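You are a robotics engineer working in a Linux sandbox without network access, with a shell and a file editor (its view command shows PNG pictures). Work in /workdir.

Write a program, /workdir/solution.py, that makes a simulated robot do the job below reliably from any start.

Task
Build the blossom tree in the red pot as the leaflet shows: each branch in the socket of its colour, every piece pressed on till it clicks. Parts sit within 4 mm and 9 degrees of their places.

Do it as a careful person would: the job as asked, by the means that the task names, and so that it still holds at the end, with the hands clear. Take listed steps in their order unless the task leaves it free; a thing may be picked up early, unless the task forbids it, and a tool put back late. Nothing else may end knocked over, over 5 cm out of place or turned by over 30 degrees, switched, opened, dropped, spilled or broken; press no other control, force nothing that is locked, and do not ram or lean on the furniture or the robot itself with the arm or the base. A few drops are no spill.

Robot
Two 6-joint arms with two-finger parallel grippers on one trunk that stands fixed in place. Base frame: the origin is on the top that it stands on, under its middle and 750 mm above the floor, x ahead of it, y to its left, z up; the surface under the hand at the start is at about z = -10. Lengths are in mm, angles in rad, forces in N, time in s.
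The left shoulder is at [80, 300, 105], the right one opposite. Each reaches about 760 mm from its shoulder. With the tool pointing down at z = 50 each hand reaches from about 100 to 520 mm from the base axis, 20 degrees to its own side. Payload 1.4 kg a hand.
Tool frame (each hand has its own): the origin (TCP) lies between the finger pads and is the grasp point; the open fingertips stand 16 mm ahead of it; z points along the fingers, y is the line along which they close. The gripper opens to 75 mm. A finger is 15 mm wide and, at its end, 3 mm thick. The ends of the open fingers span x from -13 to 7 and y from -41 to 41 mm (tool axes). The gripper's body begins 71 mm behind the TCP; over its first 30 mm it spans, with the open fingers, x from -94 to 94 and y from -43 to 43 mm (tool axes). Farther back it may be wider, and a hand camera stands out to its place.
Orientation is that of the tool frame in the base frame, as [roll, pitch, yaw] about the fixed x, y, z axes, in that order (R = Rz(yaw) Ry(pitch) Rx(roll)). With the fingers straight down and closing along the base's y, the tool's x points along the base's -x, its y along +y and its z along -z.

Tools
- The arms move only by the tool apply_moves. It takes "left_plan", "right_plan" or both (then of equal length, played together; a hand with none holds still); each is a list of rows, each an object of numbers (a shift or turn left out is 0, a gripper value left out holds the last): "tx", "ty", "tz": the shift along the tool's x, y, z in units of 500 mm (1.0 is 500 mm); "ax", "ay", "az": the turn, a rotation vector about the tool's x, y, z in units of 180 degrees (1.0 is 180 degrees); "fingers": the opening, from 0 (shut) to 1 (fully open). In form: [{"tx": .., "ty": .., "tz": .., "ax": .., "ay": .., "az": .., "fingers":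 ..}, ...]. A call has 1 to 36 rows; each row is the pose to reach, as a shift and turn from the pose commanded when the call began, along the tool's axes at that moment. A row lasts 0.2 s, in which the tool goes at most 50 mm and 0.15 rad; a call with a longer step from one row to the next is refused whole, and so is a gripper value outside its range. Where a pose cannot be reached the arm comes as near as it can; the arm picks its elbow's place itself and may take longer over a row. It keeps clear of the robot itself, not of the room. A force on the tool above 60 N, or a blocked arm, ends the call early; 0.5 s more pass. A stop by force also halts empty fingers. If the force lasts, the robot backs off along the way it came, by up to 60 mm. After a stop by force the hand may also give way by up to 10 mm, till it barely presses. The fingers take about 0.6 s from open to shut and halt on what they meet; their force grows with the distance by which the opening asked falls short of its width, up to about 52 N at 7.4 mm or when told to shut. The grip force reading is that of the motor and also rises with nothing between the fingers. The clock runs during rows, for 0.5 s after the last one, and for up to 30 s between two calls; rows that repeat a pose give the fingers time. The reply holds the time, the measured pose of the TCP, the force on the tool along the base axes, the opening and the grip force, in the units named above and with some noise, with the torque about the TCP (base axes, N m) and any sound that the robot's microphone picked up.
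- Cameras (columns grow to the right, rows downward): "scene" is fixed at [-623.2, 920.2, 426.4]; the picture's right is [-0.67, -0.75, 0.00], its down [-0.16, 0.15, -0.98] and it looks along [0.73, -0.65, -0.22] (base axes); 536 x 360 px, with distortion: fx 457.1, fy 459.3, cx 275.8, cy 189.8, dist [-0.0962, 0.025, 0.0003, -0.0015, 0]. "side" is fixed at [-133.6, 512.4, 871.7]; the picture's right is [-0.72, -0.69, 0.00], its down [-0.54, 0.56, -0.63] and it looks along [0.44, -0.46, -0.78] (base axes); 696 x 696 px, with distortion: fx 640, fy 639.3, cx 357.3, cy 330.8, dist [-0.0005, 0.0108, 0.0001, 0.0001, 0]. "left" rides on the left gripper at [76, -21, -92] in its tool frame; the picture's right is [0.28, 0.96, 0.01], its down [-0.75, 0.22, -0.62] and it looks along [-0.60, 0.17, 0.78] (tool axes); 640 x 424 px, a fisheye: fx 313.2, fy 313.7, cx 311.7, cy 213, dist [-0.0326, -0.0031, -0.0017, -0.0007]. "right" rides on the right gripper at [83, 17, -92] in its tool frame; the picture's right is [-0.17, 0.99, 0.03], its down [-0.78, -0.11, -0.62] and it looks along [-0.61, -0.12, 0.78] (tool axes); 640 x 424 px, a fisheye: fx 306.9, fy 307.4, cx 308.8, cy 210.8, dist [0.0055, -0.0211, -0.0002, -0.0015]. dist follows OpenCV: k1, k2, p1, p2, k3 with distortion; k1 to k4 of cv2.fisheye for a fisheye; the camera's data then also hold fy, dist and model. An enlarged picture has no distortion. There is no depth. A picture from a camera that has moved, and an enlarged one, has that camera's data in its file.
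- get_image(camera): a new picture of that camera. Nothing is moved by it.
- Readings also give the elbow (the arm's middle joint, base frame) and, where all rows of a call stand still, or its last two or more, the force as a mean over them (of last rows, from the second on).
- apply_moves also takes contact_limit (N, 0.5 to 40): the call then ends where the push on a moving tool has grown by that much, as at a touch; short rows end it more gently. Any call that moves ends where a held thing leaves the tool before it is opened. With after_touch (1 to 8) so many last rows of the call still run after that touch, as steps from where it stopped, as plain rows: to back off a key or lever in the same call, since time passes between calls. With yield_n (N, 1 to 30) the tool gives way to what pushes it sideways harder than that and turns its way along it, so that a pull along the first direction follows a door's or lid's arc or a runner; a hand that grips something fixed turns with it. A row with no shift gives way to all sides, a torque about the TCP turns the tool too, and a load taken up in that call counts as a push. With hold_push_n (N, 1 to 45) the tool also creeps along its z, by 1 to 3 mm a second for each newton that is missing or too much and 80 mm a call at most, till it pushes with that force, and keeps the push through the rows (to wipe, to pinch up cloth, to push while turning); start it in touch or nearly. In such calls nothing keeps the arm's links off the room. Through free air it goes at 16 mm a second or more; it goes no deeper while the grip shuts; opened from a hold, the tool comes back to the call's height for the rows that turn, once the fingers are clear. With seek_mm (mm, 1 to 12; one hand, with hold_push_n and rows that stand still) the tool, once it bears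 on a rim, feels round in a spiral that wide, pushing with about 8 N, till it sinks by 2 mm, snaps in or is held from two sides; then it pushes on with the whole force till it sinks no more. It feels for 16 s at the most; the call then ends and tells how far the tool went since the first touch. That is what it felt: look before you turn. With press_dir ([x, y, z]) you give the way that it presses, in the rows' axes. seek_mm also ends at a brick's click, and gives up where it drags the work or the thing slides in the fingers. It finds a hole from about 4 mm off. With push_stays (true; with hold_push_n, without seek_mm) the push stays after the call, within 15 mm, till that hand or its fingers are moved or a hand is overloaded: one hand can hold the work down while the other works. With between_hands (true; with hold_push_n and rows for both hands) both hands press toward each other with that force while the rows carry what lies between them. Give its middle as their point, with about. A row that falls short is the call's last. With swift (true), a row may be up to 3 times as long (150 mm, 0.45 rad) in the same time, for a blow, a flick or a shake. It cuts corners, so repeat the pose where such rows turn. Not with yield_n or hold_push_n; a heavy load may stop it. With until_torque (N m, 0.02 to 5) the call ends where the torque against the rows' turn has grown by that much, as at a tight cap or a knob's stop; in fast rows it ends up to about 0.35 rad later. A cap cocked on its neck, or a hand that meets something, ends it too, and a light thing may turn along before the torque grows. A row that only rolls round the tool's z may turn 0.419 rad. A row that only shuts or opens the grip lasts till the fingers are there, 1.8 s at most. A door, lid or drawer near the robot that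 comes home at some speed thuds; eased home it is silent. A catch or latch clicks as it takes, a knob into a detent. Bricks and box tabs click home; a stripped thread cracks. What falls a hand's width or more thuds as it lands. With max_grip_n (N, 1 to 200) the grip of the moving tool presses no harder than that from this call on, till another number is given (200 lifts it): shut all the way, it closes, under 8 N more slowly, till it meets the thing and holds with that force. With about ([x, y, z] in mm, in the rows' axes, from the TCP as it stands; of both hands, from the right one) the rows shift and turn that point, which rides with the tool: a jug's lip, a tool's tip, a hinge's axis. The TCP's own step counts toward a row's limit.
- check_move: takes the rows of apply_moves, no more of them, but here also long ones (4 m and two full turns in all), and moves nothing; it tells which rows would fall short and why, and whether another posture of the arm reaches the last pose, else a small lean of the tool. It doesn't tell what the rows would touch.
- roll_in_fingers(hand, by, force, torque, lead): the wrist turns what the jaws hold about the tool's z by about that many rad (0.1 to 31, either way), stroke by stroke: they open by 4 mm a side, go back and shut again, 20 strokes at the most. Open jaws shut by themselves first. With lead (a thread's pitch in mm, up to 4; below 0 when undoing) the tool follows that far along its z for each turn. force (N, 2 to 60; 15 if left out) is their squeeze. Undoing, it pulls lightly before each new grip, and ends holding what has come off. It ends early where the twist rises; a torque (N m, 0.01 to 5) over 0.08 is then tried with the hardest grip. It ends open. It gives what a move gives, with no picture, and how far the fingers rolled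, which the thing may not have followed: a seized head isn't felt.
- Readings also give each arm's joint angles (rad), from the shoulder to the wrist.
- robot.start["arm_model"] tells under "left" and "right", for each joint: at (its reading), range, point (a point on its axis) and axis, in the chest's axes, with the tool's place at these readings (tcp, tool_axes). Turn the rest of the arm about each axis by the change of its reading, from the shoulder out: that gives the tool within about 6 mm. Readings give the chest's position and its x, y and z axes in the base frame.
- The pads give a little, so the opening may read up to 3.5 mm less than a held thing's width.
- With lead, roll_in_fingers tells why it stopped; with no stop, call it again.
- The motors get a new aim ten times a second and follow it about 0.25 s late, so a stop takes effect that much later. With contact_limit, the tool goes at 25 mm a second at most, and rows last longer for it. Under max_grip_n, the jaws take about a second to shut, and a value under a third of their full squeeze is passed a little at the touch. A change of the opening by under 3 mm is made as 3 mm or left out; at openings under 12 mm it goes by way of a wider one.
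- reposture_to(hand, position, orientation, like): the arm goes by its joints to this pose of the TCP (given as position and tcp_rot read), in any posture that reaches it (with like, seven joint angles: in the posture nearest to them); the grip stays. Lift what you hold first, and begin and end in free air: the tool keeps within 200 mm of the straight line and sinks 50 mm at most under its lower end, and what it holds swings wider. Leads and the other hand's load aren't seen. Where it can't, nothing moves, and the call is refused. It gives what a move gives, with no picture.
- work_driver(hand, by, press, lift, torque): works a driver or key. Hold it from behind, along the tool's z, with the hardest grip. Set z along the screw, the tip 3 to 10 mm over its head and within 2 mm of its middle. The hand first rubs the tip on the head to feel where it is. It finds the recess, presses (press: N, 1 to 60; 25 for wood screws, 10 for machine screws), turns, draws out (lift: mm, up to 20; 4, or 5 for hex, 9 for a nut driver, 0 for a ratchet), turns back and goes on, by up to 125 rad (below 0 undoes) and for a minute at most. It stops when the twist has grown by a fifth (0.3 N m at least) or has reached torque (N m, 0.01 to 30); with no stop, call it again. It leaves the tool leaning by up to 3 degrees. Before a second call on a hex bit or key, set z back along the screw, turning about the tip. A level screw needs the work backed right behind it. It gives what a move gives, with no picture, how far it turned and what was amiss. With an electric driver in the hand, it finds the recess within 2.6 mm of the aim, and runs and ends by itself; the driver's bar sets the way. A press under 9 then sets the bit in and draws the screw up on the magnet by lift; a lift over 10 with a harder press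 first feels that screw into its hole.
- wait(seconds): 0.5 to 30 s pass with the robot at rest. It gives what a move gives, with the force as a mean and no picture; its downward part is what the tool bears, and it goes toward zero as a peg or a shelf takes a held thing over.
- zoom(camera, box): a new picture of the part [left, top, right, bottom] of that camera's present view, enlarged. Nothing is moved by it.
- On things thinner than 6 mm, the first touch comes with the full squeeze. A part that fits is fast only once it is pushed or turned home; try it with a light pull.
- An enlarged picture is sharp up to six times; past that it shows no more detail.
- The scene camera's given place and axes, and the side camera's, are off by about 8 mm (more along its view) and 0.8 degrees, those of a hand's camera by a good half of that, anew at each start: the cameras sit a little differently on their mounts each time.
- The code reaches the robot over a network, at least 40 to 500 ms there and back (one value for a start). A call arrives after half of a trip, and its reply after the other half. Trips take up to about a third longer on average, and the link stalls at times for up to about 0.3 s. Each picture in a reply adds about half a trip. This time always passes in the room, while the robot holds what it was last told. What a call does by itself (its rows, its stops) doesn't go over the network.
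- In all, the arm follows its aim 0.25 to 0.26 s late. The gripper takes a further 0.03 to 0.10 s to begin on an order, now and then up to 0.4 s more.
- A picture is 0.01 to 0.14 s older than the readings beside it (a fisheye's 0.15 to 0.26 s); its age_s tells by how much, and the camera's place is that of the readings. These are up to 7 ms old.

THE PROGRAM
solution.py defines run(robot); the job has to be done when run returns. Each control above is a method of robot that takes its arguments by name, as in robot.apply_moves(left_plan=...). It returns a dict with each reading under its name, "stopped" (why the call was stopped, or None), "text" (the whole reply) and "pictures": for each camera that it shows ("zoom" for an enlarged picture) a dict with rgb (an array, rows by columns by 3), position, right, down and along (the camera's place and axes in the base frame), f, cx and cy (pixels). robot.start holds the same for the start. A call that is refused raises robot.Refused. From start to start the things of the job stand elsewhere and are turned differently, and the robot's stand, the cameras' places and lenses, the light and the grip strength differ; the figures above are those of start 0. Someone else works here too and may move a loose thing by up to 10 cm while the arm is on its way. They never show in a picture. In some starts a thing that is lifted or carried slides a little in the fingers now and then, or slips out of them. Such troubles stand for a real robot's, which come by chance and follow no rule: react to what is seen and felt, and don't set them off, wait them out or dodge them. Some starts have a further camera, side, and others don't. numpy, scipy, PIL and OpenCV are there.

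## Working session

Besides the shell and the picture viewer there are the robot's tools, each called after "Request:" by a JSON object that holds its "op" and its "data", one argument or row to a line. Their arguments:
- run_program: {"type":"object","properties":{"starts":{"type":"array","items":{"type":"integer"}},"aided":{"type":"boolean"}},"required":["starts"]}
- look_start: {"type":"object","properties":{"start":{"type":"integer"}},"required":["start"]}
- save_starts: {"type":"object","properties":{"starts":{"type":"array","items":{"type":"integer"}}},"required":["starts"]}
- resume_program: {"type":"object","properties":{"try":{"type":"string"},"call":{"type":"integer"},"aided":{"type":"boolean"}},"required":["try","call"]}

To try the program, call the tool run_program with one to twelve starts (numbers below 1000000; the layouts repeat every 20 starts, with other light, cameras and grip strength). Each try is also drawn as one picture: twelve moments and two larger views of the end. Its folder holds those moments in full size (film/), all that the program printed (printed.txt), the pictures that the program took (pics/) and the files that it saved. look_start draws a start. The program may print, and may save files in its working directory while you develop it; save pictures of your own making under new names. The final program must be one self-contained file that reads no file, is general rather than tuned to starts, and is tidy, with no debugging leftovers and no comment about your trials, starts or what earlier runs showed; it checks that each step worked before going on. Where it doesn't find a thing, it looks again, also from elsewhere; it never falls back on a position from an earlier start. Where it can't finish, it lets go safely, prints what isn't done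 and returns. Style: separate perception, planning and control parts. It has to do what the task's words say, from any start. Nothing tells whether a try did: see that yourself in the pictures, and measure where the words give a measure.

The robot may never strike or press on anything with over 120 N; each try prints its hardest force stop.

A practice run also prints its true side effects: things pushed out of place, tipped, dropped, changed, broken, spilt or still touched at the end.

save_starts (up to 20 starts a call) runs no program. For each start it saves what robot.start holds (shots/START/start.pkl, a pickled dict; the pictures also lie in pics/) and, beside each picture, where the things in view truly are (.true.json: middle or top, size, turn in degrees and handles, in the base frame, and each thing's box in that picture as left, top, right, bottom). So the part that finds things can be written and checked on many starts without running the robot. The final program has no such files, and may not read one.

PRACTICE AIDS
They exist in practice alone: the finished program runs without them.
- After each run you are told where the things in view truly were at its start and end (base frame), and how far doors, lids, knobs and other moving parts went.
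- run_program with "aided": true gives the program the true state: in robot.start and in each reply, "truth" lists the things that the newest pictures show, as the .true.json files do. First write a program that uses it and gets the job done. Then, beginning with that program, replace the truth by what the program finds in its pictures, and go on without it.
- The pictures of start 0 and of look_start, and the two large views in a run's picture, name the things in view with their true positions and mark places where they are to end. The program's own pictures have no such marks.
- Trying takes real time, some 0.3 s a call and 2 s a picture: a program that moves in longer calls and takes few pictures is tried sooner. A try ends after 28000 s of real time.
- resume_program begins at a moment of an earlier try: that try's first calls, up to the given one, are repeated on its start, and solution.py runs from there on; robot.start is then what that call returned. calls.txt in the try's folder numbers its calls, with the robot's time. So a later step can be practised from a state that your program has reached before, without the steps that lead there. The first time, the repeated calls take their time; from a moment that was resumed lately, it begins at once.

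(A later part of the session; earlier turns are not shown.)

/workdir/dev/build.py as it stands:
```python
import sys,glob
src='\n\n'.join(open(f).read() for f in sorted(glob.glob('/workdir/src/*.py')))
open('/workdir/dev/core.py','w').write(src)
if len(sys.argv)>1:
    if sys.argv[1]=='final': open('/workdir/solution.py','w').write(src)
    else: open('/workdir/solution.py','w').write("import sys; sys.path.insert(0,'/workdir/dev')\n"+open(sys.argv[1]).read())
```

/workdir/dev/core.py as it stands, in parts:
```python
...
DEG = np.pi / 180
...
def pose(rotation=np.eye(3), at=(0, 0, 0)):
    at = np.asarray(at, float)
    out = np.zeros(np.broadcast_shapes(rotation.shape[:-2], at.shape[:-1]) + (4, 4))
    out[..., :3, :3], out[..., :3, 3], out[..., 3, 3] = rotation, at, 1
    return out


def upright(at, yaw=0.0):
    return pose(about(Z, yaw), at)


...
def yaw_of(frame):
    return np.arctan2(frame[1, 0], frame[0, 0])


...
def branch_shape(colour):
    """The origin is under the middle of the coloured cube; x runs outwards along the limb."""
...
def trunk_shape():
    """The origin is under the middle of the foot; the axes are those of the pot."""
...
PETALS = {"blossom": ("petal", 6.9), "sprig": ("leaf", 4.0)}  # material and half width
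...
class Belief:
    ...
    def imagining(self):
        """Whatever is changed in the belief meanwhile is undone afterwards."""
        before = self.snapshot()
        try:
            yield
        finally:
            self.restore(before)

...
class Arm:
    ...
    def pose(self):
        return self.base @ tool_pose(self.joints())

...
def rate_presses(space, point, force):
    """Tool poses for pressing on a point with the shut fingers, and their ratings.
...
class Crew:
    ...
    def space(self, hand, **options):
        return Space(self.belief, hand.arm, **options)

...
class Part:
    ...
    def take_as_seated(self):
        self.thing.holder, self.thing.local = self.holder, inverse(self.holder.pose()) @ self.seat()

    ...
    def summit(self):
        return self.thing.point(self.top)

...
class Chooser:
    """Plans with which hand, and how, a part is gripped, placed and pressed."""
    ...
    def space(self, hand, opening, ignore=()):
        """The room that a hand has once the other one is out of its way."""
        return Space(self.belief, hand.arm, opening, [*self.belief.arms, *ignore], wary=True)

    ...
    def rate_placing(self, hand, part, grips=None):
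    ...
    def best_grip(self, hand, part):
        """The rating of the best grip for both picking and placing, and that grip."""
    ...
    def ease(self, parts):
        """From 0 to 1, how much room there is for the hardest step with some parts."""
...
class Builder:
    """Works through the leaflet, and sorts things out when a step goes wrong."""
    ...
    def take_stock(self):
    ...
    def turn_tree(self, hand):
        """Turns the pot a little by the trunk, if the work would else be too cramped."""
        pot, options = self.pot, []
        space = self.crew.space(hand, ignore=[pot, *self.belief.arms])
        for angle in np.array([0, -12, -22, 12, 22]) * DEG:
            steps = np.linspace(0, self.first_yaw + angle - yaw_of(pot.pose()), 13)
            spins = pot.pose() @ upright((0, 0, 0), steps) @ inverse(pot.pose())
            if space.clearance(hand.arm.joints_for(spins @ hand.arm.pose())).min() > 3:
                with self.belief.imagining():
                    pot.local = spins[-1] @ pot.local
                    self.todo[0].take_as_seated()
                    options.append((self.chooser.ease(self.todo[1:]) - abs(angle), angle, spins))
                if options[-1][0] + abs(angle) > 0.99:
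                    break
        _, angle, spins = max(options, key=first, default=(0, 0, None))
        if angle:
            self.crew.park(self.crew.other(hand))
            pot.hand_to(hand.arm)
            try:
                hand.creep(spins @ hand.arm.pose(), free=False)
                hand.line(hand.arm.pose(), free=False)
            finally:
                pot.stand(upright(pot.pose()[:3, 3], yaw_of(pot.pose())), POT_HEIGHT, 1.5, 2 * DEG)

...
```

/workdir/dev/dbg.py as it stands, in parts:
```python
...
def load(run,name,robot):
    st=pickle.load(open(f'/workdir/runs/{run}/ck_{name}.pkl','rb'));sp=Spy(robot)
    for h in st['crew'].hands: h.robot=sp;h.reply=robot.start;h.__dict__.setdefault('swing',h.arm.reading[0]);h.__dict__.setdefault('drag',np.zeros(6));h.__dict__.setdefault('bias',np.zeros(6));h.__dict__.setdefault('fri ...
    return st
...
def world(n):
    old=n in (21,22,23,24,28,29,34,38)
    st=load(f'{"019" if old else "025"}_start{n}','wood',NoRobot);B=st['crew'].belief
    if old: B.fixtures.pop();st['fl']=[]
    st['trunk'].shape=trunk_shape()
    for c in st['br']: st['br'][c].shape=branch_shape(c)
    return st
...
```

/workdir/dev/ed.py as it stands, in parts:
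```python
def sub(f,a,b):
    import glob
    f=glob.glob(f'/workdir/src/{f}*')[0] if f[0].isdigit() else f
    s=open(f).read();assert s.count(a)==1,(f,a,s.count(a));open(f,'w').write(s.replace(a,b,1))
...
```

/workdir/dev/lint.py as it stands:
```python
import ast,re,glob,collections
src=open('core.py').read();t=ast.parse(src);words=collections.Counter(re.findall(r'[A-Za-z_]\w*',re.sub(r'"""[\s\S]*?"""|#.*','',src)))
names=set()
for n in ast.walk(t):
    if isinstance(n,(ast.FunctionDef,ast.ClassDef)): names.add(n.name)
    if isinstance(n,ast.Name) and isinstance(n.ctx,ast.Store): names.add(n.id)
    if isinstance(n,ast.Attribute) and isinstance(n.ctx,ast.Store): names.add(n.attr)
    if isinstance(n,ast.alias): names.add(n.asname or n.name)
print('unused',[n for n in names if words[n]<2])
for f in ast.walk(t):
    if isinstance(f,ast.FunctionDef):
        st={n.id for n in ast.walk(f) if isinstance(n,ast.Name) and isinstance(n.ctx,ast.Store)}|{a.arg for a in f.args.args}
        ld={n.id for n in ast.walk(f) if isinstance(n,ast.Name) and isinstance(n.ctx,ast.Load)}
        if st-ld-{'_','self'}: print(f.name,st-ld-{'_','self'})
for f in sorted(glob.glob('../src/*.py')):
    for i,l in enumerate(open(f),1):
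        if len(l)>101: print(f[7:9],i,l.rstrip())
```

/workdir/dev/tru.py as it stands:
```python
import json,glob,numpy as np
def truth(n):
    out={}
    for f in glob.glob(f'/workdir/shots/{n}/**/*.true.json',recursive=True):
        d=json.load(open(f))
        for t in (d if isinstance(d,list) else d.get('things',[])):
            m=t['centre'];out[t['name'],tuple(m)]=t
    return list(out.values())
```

```bash
cd /workdir/dev; cat dbg.py | head -60; cat ../src/40_planning.py | sed -n 1,265p
```

```text
from core import *
import core,pickle,time,os
np.set_printoptions(precision=2,suppress=True,linewidth=170)
def draw(belief,pic,owners=None,size=533,text='',crop=False):
    owners=owners or belief.things+belief.arms
    os_=outlines(belief,pic,owners);tc=inverse(pic.arm.camera())
    for o in os_: o.place(pic,tc)
    x0=np.zeros(2);sd=pic.size.max()
    if crop and os_:
        u=np.vstack([o.pixels for o in os_]);lo,hi=u.min(0)-15,u.max(0)+15;sd=(hi-lo).max();x0=(lo+hi)/2-sd/2
    k=size/sd;im=cv2.warpAffine(pic.rgb[...,::-1],np.array([[k,0,-k*x0[0]],[0,k,-k*x0[1]]]),(size,size),flags=cv2.INTER_LINEAR)
    im=(255*(np.clip(im,0,255)/255)**.75).astype(np.uint8)
    for o in os_:
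        r,s=find_edges(pic,o,max(2.5,.5*o.per_mm))
        for u,a,b in zip(o.pixels,r,s):
            cv2.circle(im,tuple(int(v) for v in np.round((u-x0)*k*16)),13,(255,255,0) if b>.08 and abs(a)<max(1.2,.3*o.per_mm) else (255,0,255),-1,cv2.LINE_AA,4)
    im=np.ascontiguousarray(im[::-1,::-1])
    cv2.putText(im,text,(4,14),0,.45,(0,0,0),3);cv2.putText(im,text,(4,14),0,.45,(255,255,255),1)
    return im
def sheet(ims,name='a',cols=3):
    ims=list(ims);ims+=[ims[0]*0]*(-len(ims)%cols)
    cv2.imwrite(f'/workdir/view/{name}.png',np.vstack([np.hstack(ims[i:i+cols]) for i in range(0,len(ims),cols)]))
def p6(T): return np.r_[T[:3,3],Rotation.from_matrix(T[:3,:3]).as_euler('xyz',degrees=True)]
def nm(o): return getattr(o,'name',None) or o.side
def sh(s): return ' '.join(f'{nm(o)}:{v:.2f}' for o,v in s.items())
def armstr(a): return f'{a.side} off{a.offset/DEG} sag{a.sag/DEG} base{p6(a.base)}'
class Log:
    f=None;n=0;calls=0;t0=time.time();depth=0;time=0
def log(*a):
    if Log.f is None: Log.f=open('log.txt','w')
    print(f'[{Log.calls} {Log.time:.0f}s {time.time()-Log.t0:.0f}]',*a,file=Log.f,flush=True)
class Spy:
    def __init__(s,r): s.r=r;s.start=r.start;s.Refused=r.Refused
    def __getattr__(s,k):
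        if k.startswith('__') or k=='r': raise AttributeError(k)
        def f(**kw):
            Log.calls+=1;r=getattr(s.r,k)(**kw);Log.time=r.get('time',Log.time)
            x={k:v for k,v in r.items() if not k.startswith(('left_','right_','chest','truth','text','time','pictures','left joints','right joints')) and v}
            if x and k=='apply_moves': log('REPLY',x)
            if r.get('truth'): Log.truth=r['truth']
            return r
        return f
    def __getstate__(s): return {}
def hook(job=None):
    """log every picture once, with the belief as it stands when the next robot call is made"""
    ob,lo,pi,se=core.observe,core.locate,Hand.picture,Hand.send;pend=[]
    def flush():
        for p in pend:
            B=p.arm.belief
            if hasattr(p,'txt'): cv2.imwrite(f'ov_{p.n:04d}.jpg',draw(B,p,size=640,text=f'{p.n} {p.arm.side} {p.txt}'))
        pend.clear()
    def observe(B,p,o):
        s=ob(B,p,o)
        if not Log.depth: p.txt=sh(s);log('see',p.n,p.arm.side,p.txt,'| miss' if not s else '','s=%.4f'%B.scale)
        return s
    def locate(B,p,t,*a,**k):
        Log.depth+=1;s=lo(B,p,t,*a,**k);Log.depth-=1;p.txt=f'loc {t.name}:{s:.2f}';log('locate',p.n,p.arm.side,p.txt);return s
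    def picture(s,*a,**k):
        flush();p=pi(s,*a,**k);p.n=Log.calls;pend.append(p);p.txt=''
        if getattr(Log,'keep',1):
# ======================================================================================
# Planning: free space, paths, viewpoints and grasps
# ======================================================================================

FAR = 40.0  # clearances beyond this are not told apart
AMPLE = 7.5  # a clearance that is as good as any for close work
JOINT_MARGIN = 0.05
FLATTEST = 42 * DEG  # the tool's greatest lean when it lays something on the table


def moved_balls(frames, balls):
    centres = carry(frames, balls[:, :3])
    return np.concatenate([centres, np.broadcast_to(balls[:, 3:], centres.shape[:-1] + (1,))], -1)


def ball_gaps(balls, others):
    return (cdist(balls[:, :3], others[:, :3]) - others[:, 3]).min(1) - balls[:, 3]


def arm_balls(arm, joints, hand):
    """The balls of each link and of the hand, in one posture or in each of many."""
    frames = [arm.base @ frame for frame in links(np.nan_to_num(joints))]
    frames[5] = frames[5] @ TOOL_AT_ZERO
    return [moved_balls(frame, balls) for frame, balls in zip(frames, LINK_BALLS + [hand])]


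def arms_apart(arm, postures, other, aims):
    """Whether each posture of an arm leaves room for aims of the other, as the robot demands."""
    hand = hand_balls(arm.opening, arm.mount[:3, 3])
    own, others = (np.concatenate(arm_balls(*pair, hand[hand[:, 3] > 10])[2:], -2)
                   for pair in ((arm, postures), (other, aims)))
    return np.array([ball_gaps(balls, others.reshape(-1, 4)).min() > 32 for balls in own], bool)


class Space:
    """What one arm, with what it holds, has to keep clear of at this moment.

    A wary space counts gaps the less, the farther from the fingertips they are, as a grip that is
    slightly askew shifts those parts the most.
    """

    def __init__(self, belief, arm, opening=None, ignore=(), wary=False):
        self.arm, self.table, self.boxes, self.clumps = arm, belief.table, list(belief.fixtures), []
        self.hand = hand_balls(arm.opening if opening is None else opening, arm.mount[:3, 3])
        for thing in belief.things:
            if thing in ignore:
                continue
            balls, frame = thing.balls(), thing.pose()
            self.boxes += [(frame @ pose(at=belief.scale * middle[:3, 3]), belief.scale * half)
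                           for middle, half in thing.shape.boxes]
            if thing.holder is arm:
                self.hand = np.vstack([self.hand, moved_balls(thing.local, balls)])
            elif len(balls):
                self.clumps.append(moved_balls(frame, balls))
        self.opaque, self.wary = list(self.clumps), wary
        if len(belief.pegs):
            self.clumps.append(board_balls(belief.pegs))
        for other in belief.arms:
            if other is not arm and other not in ignore:
                hand = hand_balls(other.opening, other.mount[:3, 3])
                body = arm_balls(other, other.joints(), hand)
                self.opaque += body
                self.clumps += [balls + [0, 0, 0, 20] for balls in body]
        middles = [clump[:, :3].mean(0) for clump in self.clumps]
        self.bounds = [(m, (norm(c[:, :3] - m, axis=1) + c[:, 3]).max())
                       for m, c in zip(middles, self.clumps)]

    def gaps(self, balls):
        """The clearance of each ball."""
        centres, radii = balls[:, :3], balls[:, 3]
        gaps = np.minimum(centres[:, 2] - self.table - radii, FAR)
        for middle, half in self.boxes:
            beyond = abs(carry(inverse(middle), centres)) - half
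            gaps = np.minimum(gaps, norm(np.maximum(beyond, 0), axis=1) - radii)
        for clump, (middle, radius) in zip(self.clumps, self.bounds):
            near = cdist(centres, [middle])[:, 0] - radii - radius < gaps
            if near.any():
                gaps[near] = np.minimum(gaps[near], ball_gaps(balls[near], clump))
        return gaps

    def room(self, points):
        return self.gaps(balls_at(points, 0))

    def leeway(self, joints):
        """How far each posture keeps the arm from itself; negative too near a joint's limit."""
        foot, upper, *_, hand = arm_balls(self.arm, joints, self.hand)
        own = [ball_gaps(b, h).min() - 8 for h, b in zip(hand, np.concatenate([foot, upper], 1))]
        return np.where(self.arm.room(joints) > JOINT_MARGIN / 2,
                        np.minimum(own, unfolded(joints - self.arm.offset)), -FAR)

    def gap(self, joints):
        """The least gap between the arm and its surroundings in each posture."""
        moving = np.concatenate(arm_balls(self.arm, joints, self.hand)[1:], 1)
        gaps = self.gaps(moving.reshape(-1, 4)).reshape(moving.shape[:2])
        if self.wary:
            gaps[:, -len(self.hand):] /= np.maximum(1, norm(self.hand[:, :3], axis=1) / 45)
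        return gaps.min(1)

    def clearance(self, joints):
        joints = np.atleast_2d(joints)
        return np.where(self.leeway(joints) > 0, self.gap(joints), -FAR)

    def in_sight(self, eye, target, spare):
        """Whether nothing stands between an eye and the surroundings of a target."""
        near = target + spare * unit(eye - target)
        ray = ball_row([*near, 4], [*eye, 1], 30)
        return all(ball_gaps(ray, clump).min() > 0 for clump in self.opaque)


def plan_path(space, start, goal, gap, rng, rounds):
    """Joint postures from start to goal that keep a gap, or as much of it as the ends allow."""
    arm, ends = space.arm, np.array([start, goal])
    end_gaps = space.gap(ends) - 0.7
    if space.clearance(goal)[0] < -3:
        return None

    def free_part(a, b):
        way = np.linspace(a, b, int(norm(b - a) / 0.02) + 2)
        for begin in range(0, len(way), 16):
            part = way[begin:begin + 16]
            away = cdist(part, ends)
            need = np.minimum(gap, (end_gaps + 2.5 * gap * away).min(1))
            blocked = (space.gap(part) < need) | ((space.leeway(part) < 0) & (away[:, 0] > 0.15))
            if blocked.any():
                return way[max(0, begin + blocked.argmax() - 3)], False
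        return b, True

    def grow(tree, target):
        branch = min(tree, key=lambda path: norm(path[-1] - target))
        reached, whole = free_part(branch[-1], target)
        tree.append(branch + [reached])
        return whole

    trees, joined = ([[start]], [[goal]]), False
    if free_part(start, goal)[1]:
        return [start, goal]
    for tree, above in zip(trees, arm.joints_for(raised(arm.base @ tool_pose(ends), 2 * gap))):
        if arm.room(above) > 0:
            grow(tree, above)
    for attempt in range(rounds):
        one, other = trees[attempt % 2], trees[1 - attempt % 2]
        joined = grow(other, one[-1][-1])
        if joined:
            break
        sampled = start + rng.uniform(-0.1, 1.1) * (goal - start) + rng.normal(0, 0.25, 6)
        grow(other, sampled - rng.uniform(0, 0.5) * np.array([0, 0.5, 1, 0, 0, 0]))
    if not joined:
        return None
    rest, path = trees[0][-1][1:] + trees[1][-1][::-1], [start]
    while rest:
        skip = next((i for i in range(len(rest) - 1, 0, -1) if free_part(path[-1], rest[i])[1]), 0)
        path, rest = path + [rest[skip]], rest[skip + 1:]
    return path


def viewpoints(space, target, distance, gap, rng, cost=None, spare=25.0, aside=0.3, count=6000):
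    """Postures from which the arm's camera sees a target past its fingers, the best first.

    cost(joints, directions) rates postures; by default the nearest one is the best.
    """
    arm = space.arm
    outward = target - arm.base[:3, 3]
    turns = tool_turn(np.arctan2(outward[1], outward[0]) + rng.uniform(-1.9, 1.9, count),
                      rng.uniform(-0.3, 1.0, count), rng.normal(0, 0.25, count))
    rays = unit(rng.uniform([-aside, -0.42, 1], [aside, -0.2, 1], (count, 3)))
    in_tool = carry(arm.mount, rays * rng.uniform(*distance, (count, 1)))
    tools = pose(turns, target - (turns @ in_tool[..., None])[..., 0])
    joints = arm.joints_for(tools)
    usable = (arm.room(joints) > 2 * JOINT_MARGIN) & (abs(joints[:, 4]) < 1.1)
    joints, eyes = joints[usable], (tools[usable] @ arm.mount)[:, :3, 3]
    costs = cost(joints, unit(target - eyes)) if cost else norm(joints - arm.joints(), axis=1)
    for i in np.argsort(costs):
        if space.clearance(joints[i])[0] >= gap and space.in_sight(eyes[i], target, spare):
            yield joints[i]


def fingertips_at(point, headings, tilts, rolls=(0,)):
    """Tool poses with the fingers' ends at a point, for all combinations of angles in degrees."""
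    angles = np.meshgrid(headings, tilts, rolls, indexing="ij")
    return pose(tool_turn(*(a.ravel() * DEG for a in angles)), point) @ pose(at=-FINGERTIP)


def fingertips_on(point):
    """Tool poses in which the lowest corner of the shut fingers rests on a point."""
    tools = fingertips_at((0, 0, 0), range(0, 360, 10), range(-25, 41, 5), range(-24, 25, 6))
    corners = carry(tools, FINGERTIP + block([(3.8, 0.9, -1.8)]))
    lowest = corners[np.arange(len(tools)), corners[..., 2].argmin(1)]
    return pose(at=point - lowest + 1.8 * Z) @ tools


def overlean(down, grips):
    """By how much the tool would lean too far if a direction in a thing's axes pointed down."""
    return np.maximum(angle_between(down, grips[..., :3, 2]) - FLATTEST, 0)


def laid_down(thing, down, grips):
    """Tool poses over a place on the table that turn a side of a thing down as far as may be."""
    down, balls = towards(down, grips[..., :3, 2], overlean(down, grips)) @ down, thing.balls()
    rotation = towards(down, -Z, angle_between(down, -Z))
    at = -rotation @ thing.shape.centre * thing.belief.scale
    at[..., 2] = (down @ balls[:, :3].T + balls[:, 3]).max(-1)
    return pose(rotation, at) @ grips


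def way_out(space, tool, enough=AMPLE):
    """The straight way back from a tool pose that keeps most clear: its clearance and the way."""
    back, best = -tool[:3, 2], (-np.inf, None)
    for way in 40 * unit(np.array([Z + back, Z, back, back + tool[:3, 0]])):
        along = space.clearance(space.arm.joints_for(pose(at=np.outer([0.25, 0.5, 1], way)) @ tool))
        best = max(best, (min(along.min(), 0.7 * along[-1]), way), key=first)
        if best[0] >= enough and along[-1] > 11:
            break
    return best


def strain(arm, joints, point, force):
    """How far past the joints their aims have to lie for a force at a point."""
    frames, torques = [arm.base @ frame for frame in links(joints)], []
    for frame, axis, pivot in zip(frames, JOINT_AXES, JOINT_POINTS):
        lever = point - frame[..., :3, :3] @ pivot - frame[..., :3, 3]
        torques.append((np.cross(lever, force) * (frame[..., :3, :3] @ axis)).sum(-1))
    return np.stack(torques, -1) / JOINT_STIFFNESS


def rate_pressing(space, tools, point, force):
    """Rates from 0 to 1 how well the arm can press down on a point from each of some tool poses."""
    joints = space.arm.joints_for(tools)
    past = strain(space.arm, joints, point, -force * Z)
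    possible = space.arm.room(joints + past) > 0.002 * force
    possible[possible] = space.leeway((joints + past)[possible]) > 0
    return np.where(possible, np.exp(-(norm(past, axis=1) / 0.55) ** 2), 0)


def rate_tools(space, tools, rise, weights=1.0):
    """Rates tool poses to work at, from 0 (unusable) to their weights."""
    arm = space.arm
    joints = arm.joints_for(tools)
    room = np.minimum(arm.room(joints), arm.room(arm.joints_for(raised(tools, rise))))
    bent = np.clip((joints[:, 2] - JOINT_LOW[2] - 0.3) / 0.3, 0, 1)
    usable = (room > JOINT_MARGIN) & (abs(joints[:, 4]) < 1.1)
    ratings = np.where(usable, weights * np.tanh(room / 0.17) * bent, 0)
    ratings[ratings > 0] *= np.clip(space.leeway(joints[ratings > 0]) / 6, 0, 1)
    chosen = np.flatnonzero(ratings)
    for i, gap in zip(chosen, np.minimum(space.gap(joints[chosen]), AMPLE)):
        if gap > 1:
            gap = min(gap, way_out(space, tools[i], gap)[0])
        ratings[i] *= max(gap - 1, 0) / (AMPLE - 1)
    return ratings


def novelty(tools, tried):
    """Rates from 0 to 1 how unlike some poses are to those that were tried in vain."""
    return np.prod([np.tanh(0.1 + norm(turn_vector(inverse(bad) @ tools), axis=1) / 0.4)
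                    for bad in tried], 0)


def rate_presses(space, point, force):
    """Tool poses for pressing on a point with the shut fingers, and their ratings.

    A pose that allows only a part of the force is rated low.
    """
    tools = fingertips_on(point)
    weights = [share**4 * rate_pressing(space, tools, point, share * force)
               for share in (1, 0.8, 0.65, 0.5)]
    return tools, rate_tools(space, raised(tools, 8), 10, np.max(weights, 0))
```

```bash
cd /workdir/dev; cat > q.py <<'E'
from dbg import *
import sys
def job(n):
    st=world(n);crew=st['crew'];B=crew.belief
    class C(Crew):
        def __new__(c,r): return crew
    core.Crew=C;b=Builder(None);core.Crew=Crew
    B.things=[t for t in B.things if t.name not in PETALS];B.pegs=np.zeros((0,3));B.clicks=0
    for t in B.things: t.taken_from=[];t.turn_known=False
    b.survey.find_wood=lambda:(st['pot'],st['trunk'],st['br']);b.survey.find_flowers=lambda f:[]
    b.take_stock();pot=b.pot;ch=b.chooser;out=[f'{n} pot {pot.pose()[:3,3]} {yaw_of(pot.pose())/DEG:.0f}']
    for a in (0,-12,-22,12,22):
        with B.imagining():
            pot.local=pot.local@upright((0,0,0),a*DEG);b.todo[0].take_as_seated();s=f'{a:3d} '
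            for p in b.todo[1:]:
                if isinstance(p,FlowerPart): r=[3*ch.rate_placing(h,p).max() for h in crew.hands]
                else: r=[18*ch.best_grip(h,p)[0] for h in crew.hands]
                p.take_as_seated()
                q=[10*rate_presses(ch.space(h,0),p.summit(),p.forces[-1])[1].max() for h in crew.hands]
                f=lambda v:'+' if max(v)>1 else f'{max(v):.2f}'
                s+=f'{f(r)}/{f(q)} '
        out.append(s)
    return '\n'.join(out)
if __name__=='__main__':
    from multiprocessing import Pool
    for s in Pool(2,maxtasksperchild=1).imap(job,[int(a) for a in sys.argv[1:]]): print(s,flush=True)
E
timeout 570 python3 q.py 31 37
```

```text
31 pot [229.33 169.99  40.42] 16
  0 0.00/+ +/+ 0.97/+ +/+ +/+ +/+ +/+ +/+ +/+ 0.00/+ +/+ +/+ +/+ +/+ +/+ +/+ +/+ +/+ 
-12 +/+ +/+ 0.81/+ +/+ +/+ +/+ +/+ +/+ +/+ 0.00/0.80 +/+ +/+ +/+ +/+ +/+ +/+ +/+ +/+ 
-22 +/+ +/+ 0.68/+ +/+ +/+ +/+ +/+ +/+ +/+ +/0.38 +/+ +/+ +/+ +/+ +/+ +/+ +/+ +/+ 
 12 0.00/+ +/+ 0.03/+ +/+ +/+ +/+ +/+ +/+ +/+ 0.00/+ +/+ +/+ +/+ +/+ +/+ +/+ +/+ +/+ 
 22 +/+ +/+ +/+ +/+ +/+ +/+ +/+ +/+ +/+ 0.00/+ +/+ +/+ +/+ +/+ +/+ +/+ +/+ +/+ 
37 pot [229.93 173.14  36.26] 15
  0 0.00/+ +/+ +/+ +/+ +/+ +/+ +/+ +/+ +/+ 0.00/0.37 +/+ +/+ +/+ +/+ +/+ +/+ +/+ +/+ 
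-12 +/+ +/+ +/+ +/+ +/+ +/+ +/+ +/+ +/+ +/0.00 +/+ +/+ +/+ +/+ +/+ +/+ +/+ +/+ 
-22 +/+ +/+ +/+ +/+ +/+ +/+ +/+ +/+ +/+ +/+ +/+ +/+ +/+ +/+ +/+ +/+ +/+ +/+ 
 12 0.00/+ +/+ +/+ +/+ +/+ +/+ +/+ +/+ +/+ 0.00/0.96 +/+ +/+ +/+ +/+ +/+ +/+ +/+ +/+ 
 22 0.19/+ +/+ 0.19/+ +/+ +/+ +/+ +/+ +/+ +/+ 0.00/+ +/+ +/+ +/+ +/+ +/+ +/+ +/+ +/+ 
```

```bash
cd /workdir/dev; sed -n 60,140p dbg.py | grep -n -A12 "def world\|def load" | cut -c1-200; cat ed.py; cat e6.py; ls -d ../*/*start*{11,17,31,37,51,57,71,77,391,997} 2>/dev/null
```

```text
6:def loadpic(run,n):
7-    import glob
8-    d=glob.glob(f'/workdir/runs/{run}')[0];p=pickle.load(open(f'{d}/pic_{n:04d}.pkl','rb'))
9-    p.rgb=cv2.GaussianBlur((cv2.imread(sorted(glob.glob(f'{d}/pics/*_zoom.png'),key=lambda f:int(f.split('/')[-1].split('_')[0]))[sorted(glob.glob(f'{d}/pic_*.pkl')).index(f'{d}/pic_{n:04d}.pkl')-le
10-def save(name,**st):
11-    Log.flush();pickle.dump(st,open(f'ck_{name}.pkl','wb'));log('CHECKPOINT',name,Log.calls)
12:def load(run,name,robot):
13-    st=pickle.load(open(f'/workdir/runs/{run}/ck_{name}.pkl','rb'));sp=Spy(robot)
14-    for h in st['crew'].hands: h.robot=sp;h.reply=robot.start;h.__dict__.setdefault('swing',h.arm.reading[0]);h.__dict__.setdefault('drag',np.zeros(6));h.__dict__.setdefault('bias',np.zeros(6));h._
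15-    return st
16-def rep(h): return f"{h.side} F{h.value('contact_force')} op{h.value('opening')} g{h.value('gripper_force')} tcp{p6(h.arm.pose())}"
17-def picns(r): return sorted(int(f[-8:-4]) for f in __import__('glob').glob(f'/workdir/runs/{r}/pic_*.pkl'))
18-class NoRobot: start={};Refused=Exception
19-def trace():
20-    import functools
21-    def wrap(cls,name,post=None):
22-        f=getattr(cls,name)
23-        @functools.wraps(f)
24-        def g(s,*a,**k):
--
80:def world(n):
81-    old=n in (21,22,23,24,28,29,34,38)
def sub(f,a,b):
    import glob
    f=glob.glob(f'/workdir/src/{f}*')[0] if f[0].isdigit() else f
    s=open(f).read();assert s.count(a)==1,(f,a,s.count(a));open(f,'w').write(s.replace(a,b,1))
def swap(f,start,end,new):
    import glob
    f=glob.glob(f'/workdir/src/{f}*')[0] if f[0].isdigit() else f
    s=open(f).read();assert s.count(start)==1,(start,s.count(start));i=s.index(start);j=s.index(end,i+len(start)) if end else len(s);open(f,'w').write(s[:i]+new+s[j:])
from dbg import *
import traceback
def run(robot):
    hook();trace();core.print=lambda *a:log('PRINT',*a,*(['CRASH',traceback.format_exc()] if a[0].startswith('Stopped') and 'core.Trouble' not in traceback.format_exc()[-300:] else []))
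    try: core.run(Spy(robot))
    except BaseException: log('CRASH',traceback.format_exc())
    log('end');Log.flush()
../runs/006_start11
../runs/019_start31
../runs/025_start31
../runs/025_start37
../runs/026_start31
../runs/029_start31
../runs/039_start11
../runs/043_start51
../runs/044_start57
../runs/046_start71
../runs/047_start71
../runs/048_start77
../runs/052_start391
../runs/052_start997
```

```bash
cd /workdir/dev; grep -n -A8 "^def world" dbg.py | cut -c1-260; ls ../runs/043_start51/ck* ../runs/044_start57/ck* ../runs/046_start71/ck* ../runs/039_start11/ck* | head -30 | xargs -n1 basename | tr '\n' ' '; grep -n "save(" dbg.py | cut -c1-220
```

```text
139:def world(n):
140-    old=n in (21,22,23,24,28,29,34,38)
141-    st=load(f'{"019" if old else "025"}_start{n}','wood',NoRobot);B=st['crew'].belief
142-    if old: B.fixtures.pop();st['fl']=[]
143-    st['trunk'].shape=trunk_shape()
144-    for c in st['br']: st['br'][c].shape=branch_shape(c)
145-    return st
146-def seat_it(p): s=p.seat();p.thing.holder=p.holder;p.thing.local=inverse(p.holder.pose())@s
147-def at_pic(run,n=None):
ck_0.pkl ck_1.pkl ck_2.pkl ck_3.pkl ck_0.pkl ck_1.pkl ck_10.pkl ck_11.pkl ck_12.pkl ck_13.pkl ck_14.pkl ck_15.pkl ck_16.pkl ck_17.pkl ck_18.pkl ck_2.pkl ck_3.pkl ck_4.pkl ck_5.pkl ck_6.pkl ck_7.pkl ck_8.pkl ck_9.pkl ck_0.pkl ck_1.pkl ck_10.pkl ck_11.pkl ck_12.pkl ck_13.pkl ck_14.pkl 69:def save(name,**st):
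137:        save(str(19-len(s.todo)),b=s,crew=s.crew);log('PART',19-len(s.todo),part.name);return mo(s,part)
```

```bash
cd /workdir/dev; cat > q.py <<'E'
from dbg import *
import sys
def job(run):
    b=load(run,'0',NoRobot)['b'];crew=b.crew;B=crew.belief;B.clicks=0
    pot=b.pot;ch=Chooser(crew);out=[f'{run} pot {pot.pose()[:3,3]} {yaw_of(pot.pose())/DEG:.0f} s{B.scale:.3f}']
    for a,d in ((-12,0),(-17,0),(-22,0),(-26,0),(0,(20,-20)),(-12,(20,-20)),(-12,(0,-25)),(-12,(25,0))):
        with B.imagining():
            pot.local=pose(at=np.r_[d*np.ones(2),0])@pot.local@upright((0,0,0),a*DEG);b.todo[0].take_as_seated();s=f'{a:3d} {d} '
            for p in b.todo[1:]:
                if isinstance(p,FlowerPart): r=[3*ch.rate_placing(h,p).max() for h in crew.hands]
                else: r=[18*ch.best_grip(h,p)[0] for h in crew.hands]
                p.take_as_seated()
                q=[10*rate_presses(ch.space(h,0),p.summit(),p.forces[-1])[1].max() for h in crew.hands]
                f=lambda v:'+' if max(v)>1 else f'{max(v):.2f}'
                s+=f'{f(r)}{f(q)} ' if min(max(r),max(q))>1 else f'{f(r)}/{f(q)} '
        out.append(s)
    return '\n'.join(out)
if __name__=='__main__':
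    from multiprocessing import Pool
    for s in Pool(2,maxtasksperchild=1).imap(job,sys.argv[1:]): print(s,flush=True)
E
timeout 1500 python3 q.py 039_start11 043_start51 044_start57 046_start71 > q.txt 2>&1 &
sleep 570; cat q.txt
```

```text
multiprocessing.pool.RemoteTraceback: 
"""
Traceback (most recent call last):
  File "/workdir/dev/q.py", line 11, in job
    else: r=[18*ch.best_grip(h,p)[0] for h in crew.hands]
                ~~~~~~~~~~~~^^^^^
  File "/workdir/dev/core.py", line 2141, in best_grip
    placing = np.tile(part.best_turn(self.rate_placing(hand, part, grips)), len(part.turns))
                                     ~~~~~~~~~~~~~~~~~^^^^^^^^^^^^^^^^^^^
  File "/workdir/dev/core.py", line 2132, in rate_placing
    space, tools = self.space(hand, part.opening), part.seat() @ part.as_placed(grips)
                   ~~~~~~~~~~^^^^^^^^^^^^^^^^^^^^
  File "/workdir/dev/core.py", line 2116, in space
    return Space(self.belief, hand.arm, opening, [*self.belief.arms, *ignore], wary=True)
  File "/workdir/dev/core.py", line 1192, in __init__
    if len(belief.pegs):
           ^^^^^^^^^^^
AttributeError: 'Belief' object has no attribute 'pegs'
"""

The above exception was the direct cause of the following exception:

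Traceback (most recent call last):
  File "/workdir/dev/q.py", line 20, in <module>
    for s in Pool(2,maxtasksperchild=1).imap(job,sys.argv[1:]): print(s,flush=True)
             ~~~~~~~~~~~~~~~~~~~~~~~~~~~~~~~^^^^^^^^^^^^^^^^^^
AttributeError: 'Belief' object has no attribute 'pegs'
```

```bash
cd /workdir/dev; sed -i 's/B.clicks=0$/B.clicks=0;B.pegs=np.zeros((0,3))/' q.py; timeout 575 python3 q.py 039_start11 043_start51 044_start57 046_start71 2>&1 | tail -40 | cut -c1-160
```

```text
multiprocessing.pool.RemoteTraceback: 
"""
Traceback (most recent call last):
  File "/workdir/dev/q.py", line 11, in job
    else: r=[18*ch.best_grip(h,p)[0] for h in crew.hands]
                ~~~~~~~~~~~~^^^^^
  File "/workdir/dev/core.py", line 2141, in best_grip
    placing = np.tile(part.best_turn(self.rate_placing(hand, part, grips)), len(part.turns))
                                     ~~~~~~~~~~~~~~~~~^^^^^^^^^^^^^^^^^^^
  File "/workdir/dev/core.py", line 2132, in rate_placing
    space, tools = self.space(hand, part.opening), part.seat() @ part.as_placed(grips)
                                                                 ~~~~~~~~~~~~~~^^^^^^^
  File "/workdir/dev/core.py", line 1959, in as_placed
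    return grips if self.rest is None else laid_down(self.thing, self.rest, grips)
                    ^^^^^^^^^
AttributeError: 'BranchPart' object has no attribute 'rest'. Did you mean: 'rests'?
"""

The above exception was the direct cause of the following exception:

Traceback (most recent call last):
  File "/workdir/dev/q.py", line 20, in <module>
    for s in Pool(2,maxtasksperchild=1).imap(job,sys.argv[1:]): print(s,flush=True)
             ~~~~~~~~~~~~~~~~~~~~~~~~~~~~~~~^^^^^^^^^^^^^^^^^^
AttributeError: 'BranchPart' object has no attribute 'rest'
```

```bash
cd /workdir/dev; python3 - <<'E'
from ed import *
sub('q.py',"    pot=b.pot;ch=","""    tr=b.todo[0].thing;br={p.colour:p.thing for p in b.todo[1:5]};P=b.pot
    B.things=[t for t in B.things if t.name not in PETALS];tr.shape=trunk_shape()
    for c in br: br[c].shape=branch_shape(c)
    for t in B.things: t.taken_from=[];t.turn_known=False
    b.survey.find_wood=lambda:(P,tr,br);b.find_flowers=lambda f:[];b.take_stock()
    pot=b.pot;ch=""")
E
timeout 575 python3 q.py 039_start11 043_start51 044_start57 046_start71 2>&1 | tail -40 | cut -c1-160
```

```text
(no output)
```

```bash
cd /workdir/dev; uptime; ps aux --sort=-%cpu | head -8 | cut -c1-200
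```

```text
 16:21:03 up 18:48,  0 users,  load average: 2.12, 1.87, 1.40
USER       PID %CPU %MEM    VSZ   RSS TTY      STAT START   TIME COMMAND
root         1  0.4  0.3  67860 15152 ?        S<Ll Jan04   5:37 /process_api --firecracker-init --addr 0.0.0.0:2024 --max-ws-buffer-size 32768 --block-local-connections --log-vsock-port 5002 --contro
root     16175  0.3  0.0      0     0 ?        I    12:13   0:56 [kdamond.0]
643        447  0.0  0.0   7672  1128 ?        Sl   Jan04   0:09 line_io_tools/binary_backend --uid 1000 --gid 1000 --startup-timeout 60 --env {"AWS_CA_BUNDLE": "/etc/ssl/certs/ca-certificates.crt", "
root        15  0.0  0.0      0     0 ?        I    Jan04   0:09 [rcu_preempt]
root        41  0.0  0.0      0     0 ?        SN   Jan04   0:04 [khugepaged]
root     17737  0.0  0.0      0     0 ?        I    15:39   0:00 [kworker/0:0-virtio_vsock]
```

```bash
cd /workdir/dev; python3 - <<'E'
from ed import *
sub('q.py',"            for p in b.todo[1:]:\n","""            for i,p in enumerate(b.todo[1:11]):
                if i not in (0,2,9): p.take_as_seated();continue
""")
E
timeout 575 python3 q.py 039_start11 043_start51 044_start57 046_start71 > q.txt 2>&1; tail -40 q.txt | cut -c1-160
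```

```text
039_start11 pot [231.39 170.51  40.93] 17 s1.033
-12 0 ++ 0.79/+ 0.08/0.83 
-17 0 ++ 0.74/+ 0.32/0.37 
-22 0 ++ 0.66/+ +/0.38 
-26 0 ++ 0.41/+ ++ 
  0 (20, -20) 0.00/+ 0.93/+ ++ 
-12 (20, -20) ++ ++ ++ 
-12 (0, -25) ++ ++ 0.85/+ 
-12 (25, 0) ++ ++ ++ 
043_start51 pot [230.44 165.12  40.98] 16 s1.032
-12 0 ++ 0.74/+ 0.09/0.69 
-17 0 ++ 0.68/+ 0.19/0.31 
-22 0 ++ 0.54/+ +/0.38 
-26 0 ++ 0.48/+ +/0.45 
  0 (20, -20) 0.01/+ 0.95/+ 0.61/+ 
-12 (20, -20) ++ ++ ++ 
-12 (0, -25) ++ ++ 0.83/+ 
-12 (25, 0) ++ 0.98/+ ++ 
044_start57 pot [231.88177313 171.22566465  35.49444902] 14 s0.987
-12 0 ++ ++ 0.28/0.01 
-17 0 ++ ++ +/0.43 
-22 0 ++ ++ ++ 
-26 0 ++ ++ ++ 
  0 (20, -20) 0.00/+ ++ ++ 
-12 (20, -20) ++ ++ ++ 
-12 (0, -25) ++ ++ ++ 
-12 (25, 0) ++ ++ ++ 
046_start71 pot [230.96463884 163.74581237  41.49054411] 16 s1.033
-12 0 ++ 0.77/+ 0.11/+ 
-17 0 ++ 0.72/+ 0.27/0.65 
-22 0 ++ 0.57/+ +/0.38 
-26 0 ++ 0.51/+ ++ 
  0 (20, -20) 0.09/+ 0.48/+ ++ 
-12 (20, -20) ++ ++ ++ 
-12 (0, -25) ++ ++ 0.62/+ 
-12 (25, 0) ++ ++ ++ 
```

```bash
cd /workdir/dev; python3 - <<'E'
from ed import *
sub('80',"""                    options.append((self.chooser.ease(self.todo[1:]) - abs(angle), angle, spins))
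                if options[-1][0] + abs(angle) > 0.99:
""","""                    ease = self.chooser.ease(self.todo[1:])
                options.append((ease * (1 - abs(angle)), angle, spins))
                if ease == 1:
""")
E
python3 build.py; python3 lint.py; (python3 mock.py 31 37 25 26 27 28 29 30 32 33 34 35 36 38 39 20 21 22 23 24 > mock_all.txt 2>&1 &) ; sleep 575; cat mock_all.txt
```

```text
unused []
31 turn-22 lllllrrrlllrrrrllrr 175s robot 937s
37 turn-22 lllllrrrlllrrrrllrr 215s robot 930s
25 turn-12 lllllrrrrrlrrrrrrrr 222s robot 973s
26 turn0 rllllrrrrrrrrrrrrrr 131s robot 942s
27 turn0 rllllrrrrrrrrr>[ 160. -140.]rrlrr 135s robot 962s
28 turn0 lllllrrrlrlrrrrllrr 148s robot 940s
```

```bash
cd /workdir/dev; sleep 575; cat mock_all.txt | tail -n +5
```

```text
27 turn0 rllllrrrrrrrrr>[ 160. -140.]rrlrr 135s robot 962s
28 turn0 lllllrrrlrlrrrrllrr 148s robot 940s
29 turn0 lllllrrrrrlrrrrrlrr 151s robot 937s
30 turn0 lllllrrrrrrrrrrrlrr 126s robot 956s
32 turn0 lllllrrrlr>[ 200. -120.]lrrrrrlrr 230s robot 979s
33 turn0 lllllrrrrrrrrrrrrrr 153s robot 938s
34 turn0 lllllrrrrrrrrrrrlrr 149s robot 951s
35 turn-12 lllllrrrlrlrrrrllrr 187s robot 962s
36 turn0 lllllrrrlrlrrrrllrr 127s robot 958s
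```

```bash
cd /workdir/dev; for i in $(seq 57); do pgrep -f "python3.13 mock.py" >/dev/null || break; sleep 10; done; cat mock_all.txt | tail -n +10
```

```text
33 turn0 lllllrrrrrrrrrrrrrr 153s robot 938s
34 turn0 lllllrrrrrrrrrrrlrr 149s robot 951s
35 turn-12 lllllrrrlrlrrrrllrr 187s robot 962s
36 turn0 lllllrrrlrlrrrrllrr 127s robot 958s
38 turn0 lllllrrrlllrrrrllrr 136s robot 906s
39 turn0 lllllrrrrrrrrrrrrrr 138s robot 918s
20 turn0 lllllrrrrrrrrrrrlrr 150s robot 933s
21 turn0 lllllrrrrrrrrrrrlrr 127s robot 945s
22 turn-12 lllllrrrlrlrrrrrlrr 221s robot 958s
23 turn0 lllllrrrlrrrrrrrlrr 121s robot 952s
24 turn0 lllllrrrrrrrrrrrrrr 160s robot 927s
```

```bash
cd /workdir/dev; python3 build.py e6.py; rm -rf src_054; cp -r ../src src_054; df -h /workdir | tail -1
```

```text
/dev/vda        252G   29G   53G  35% /
```

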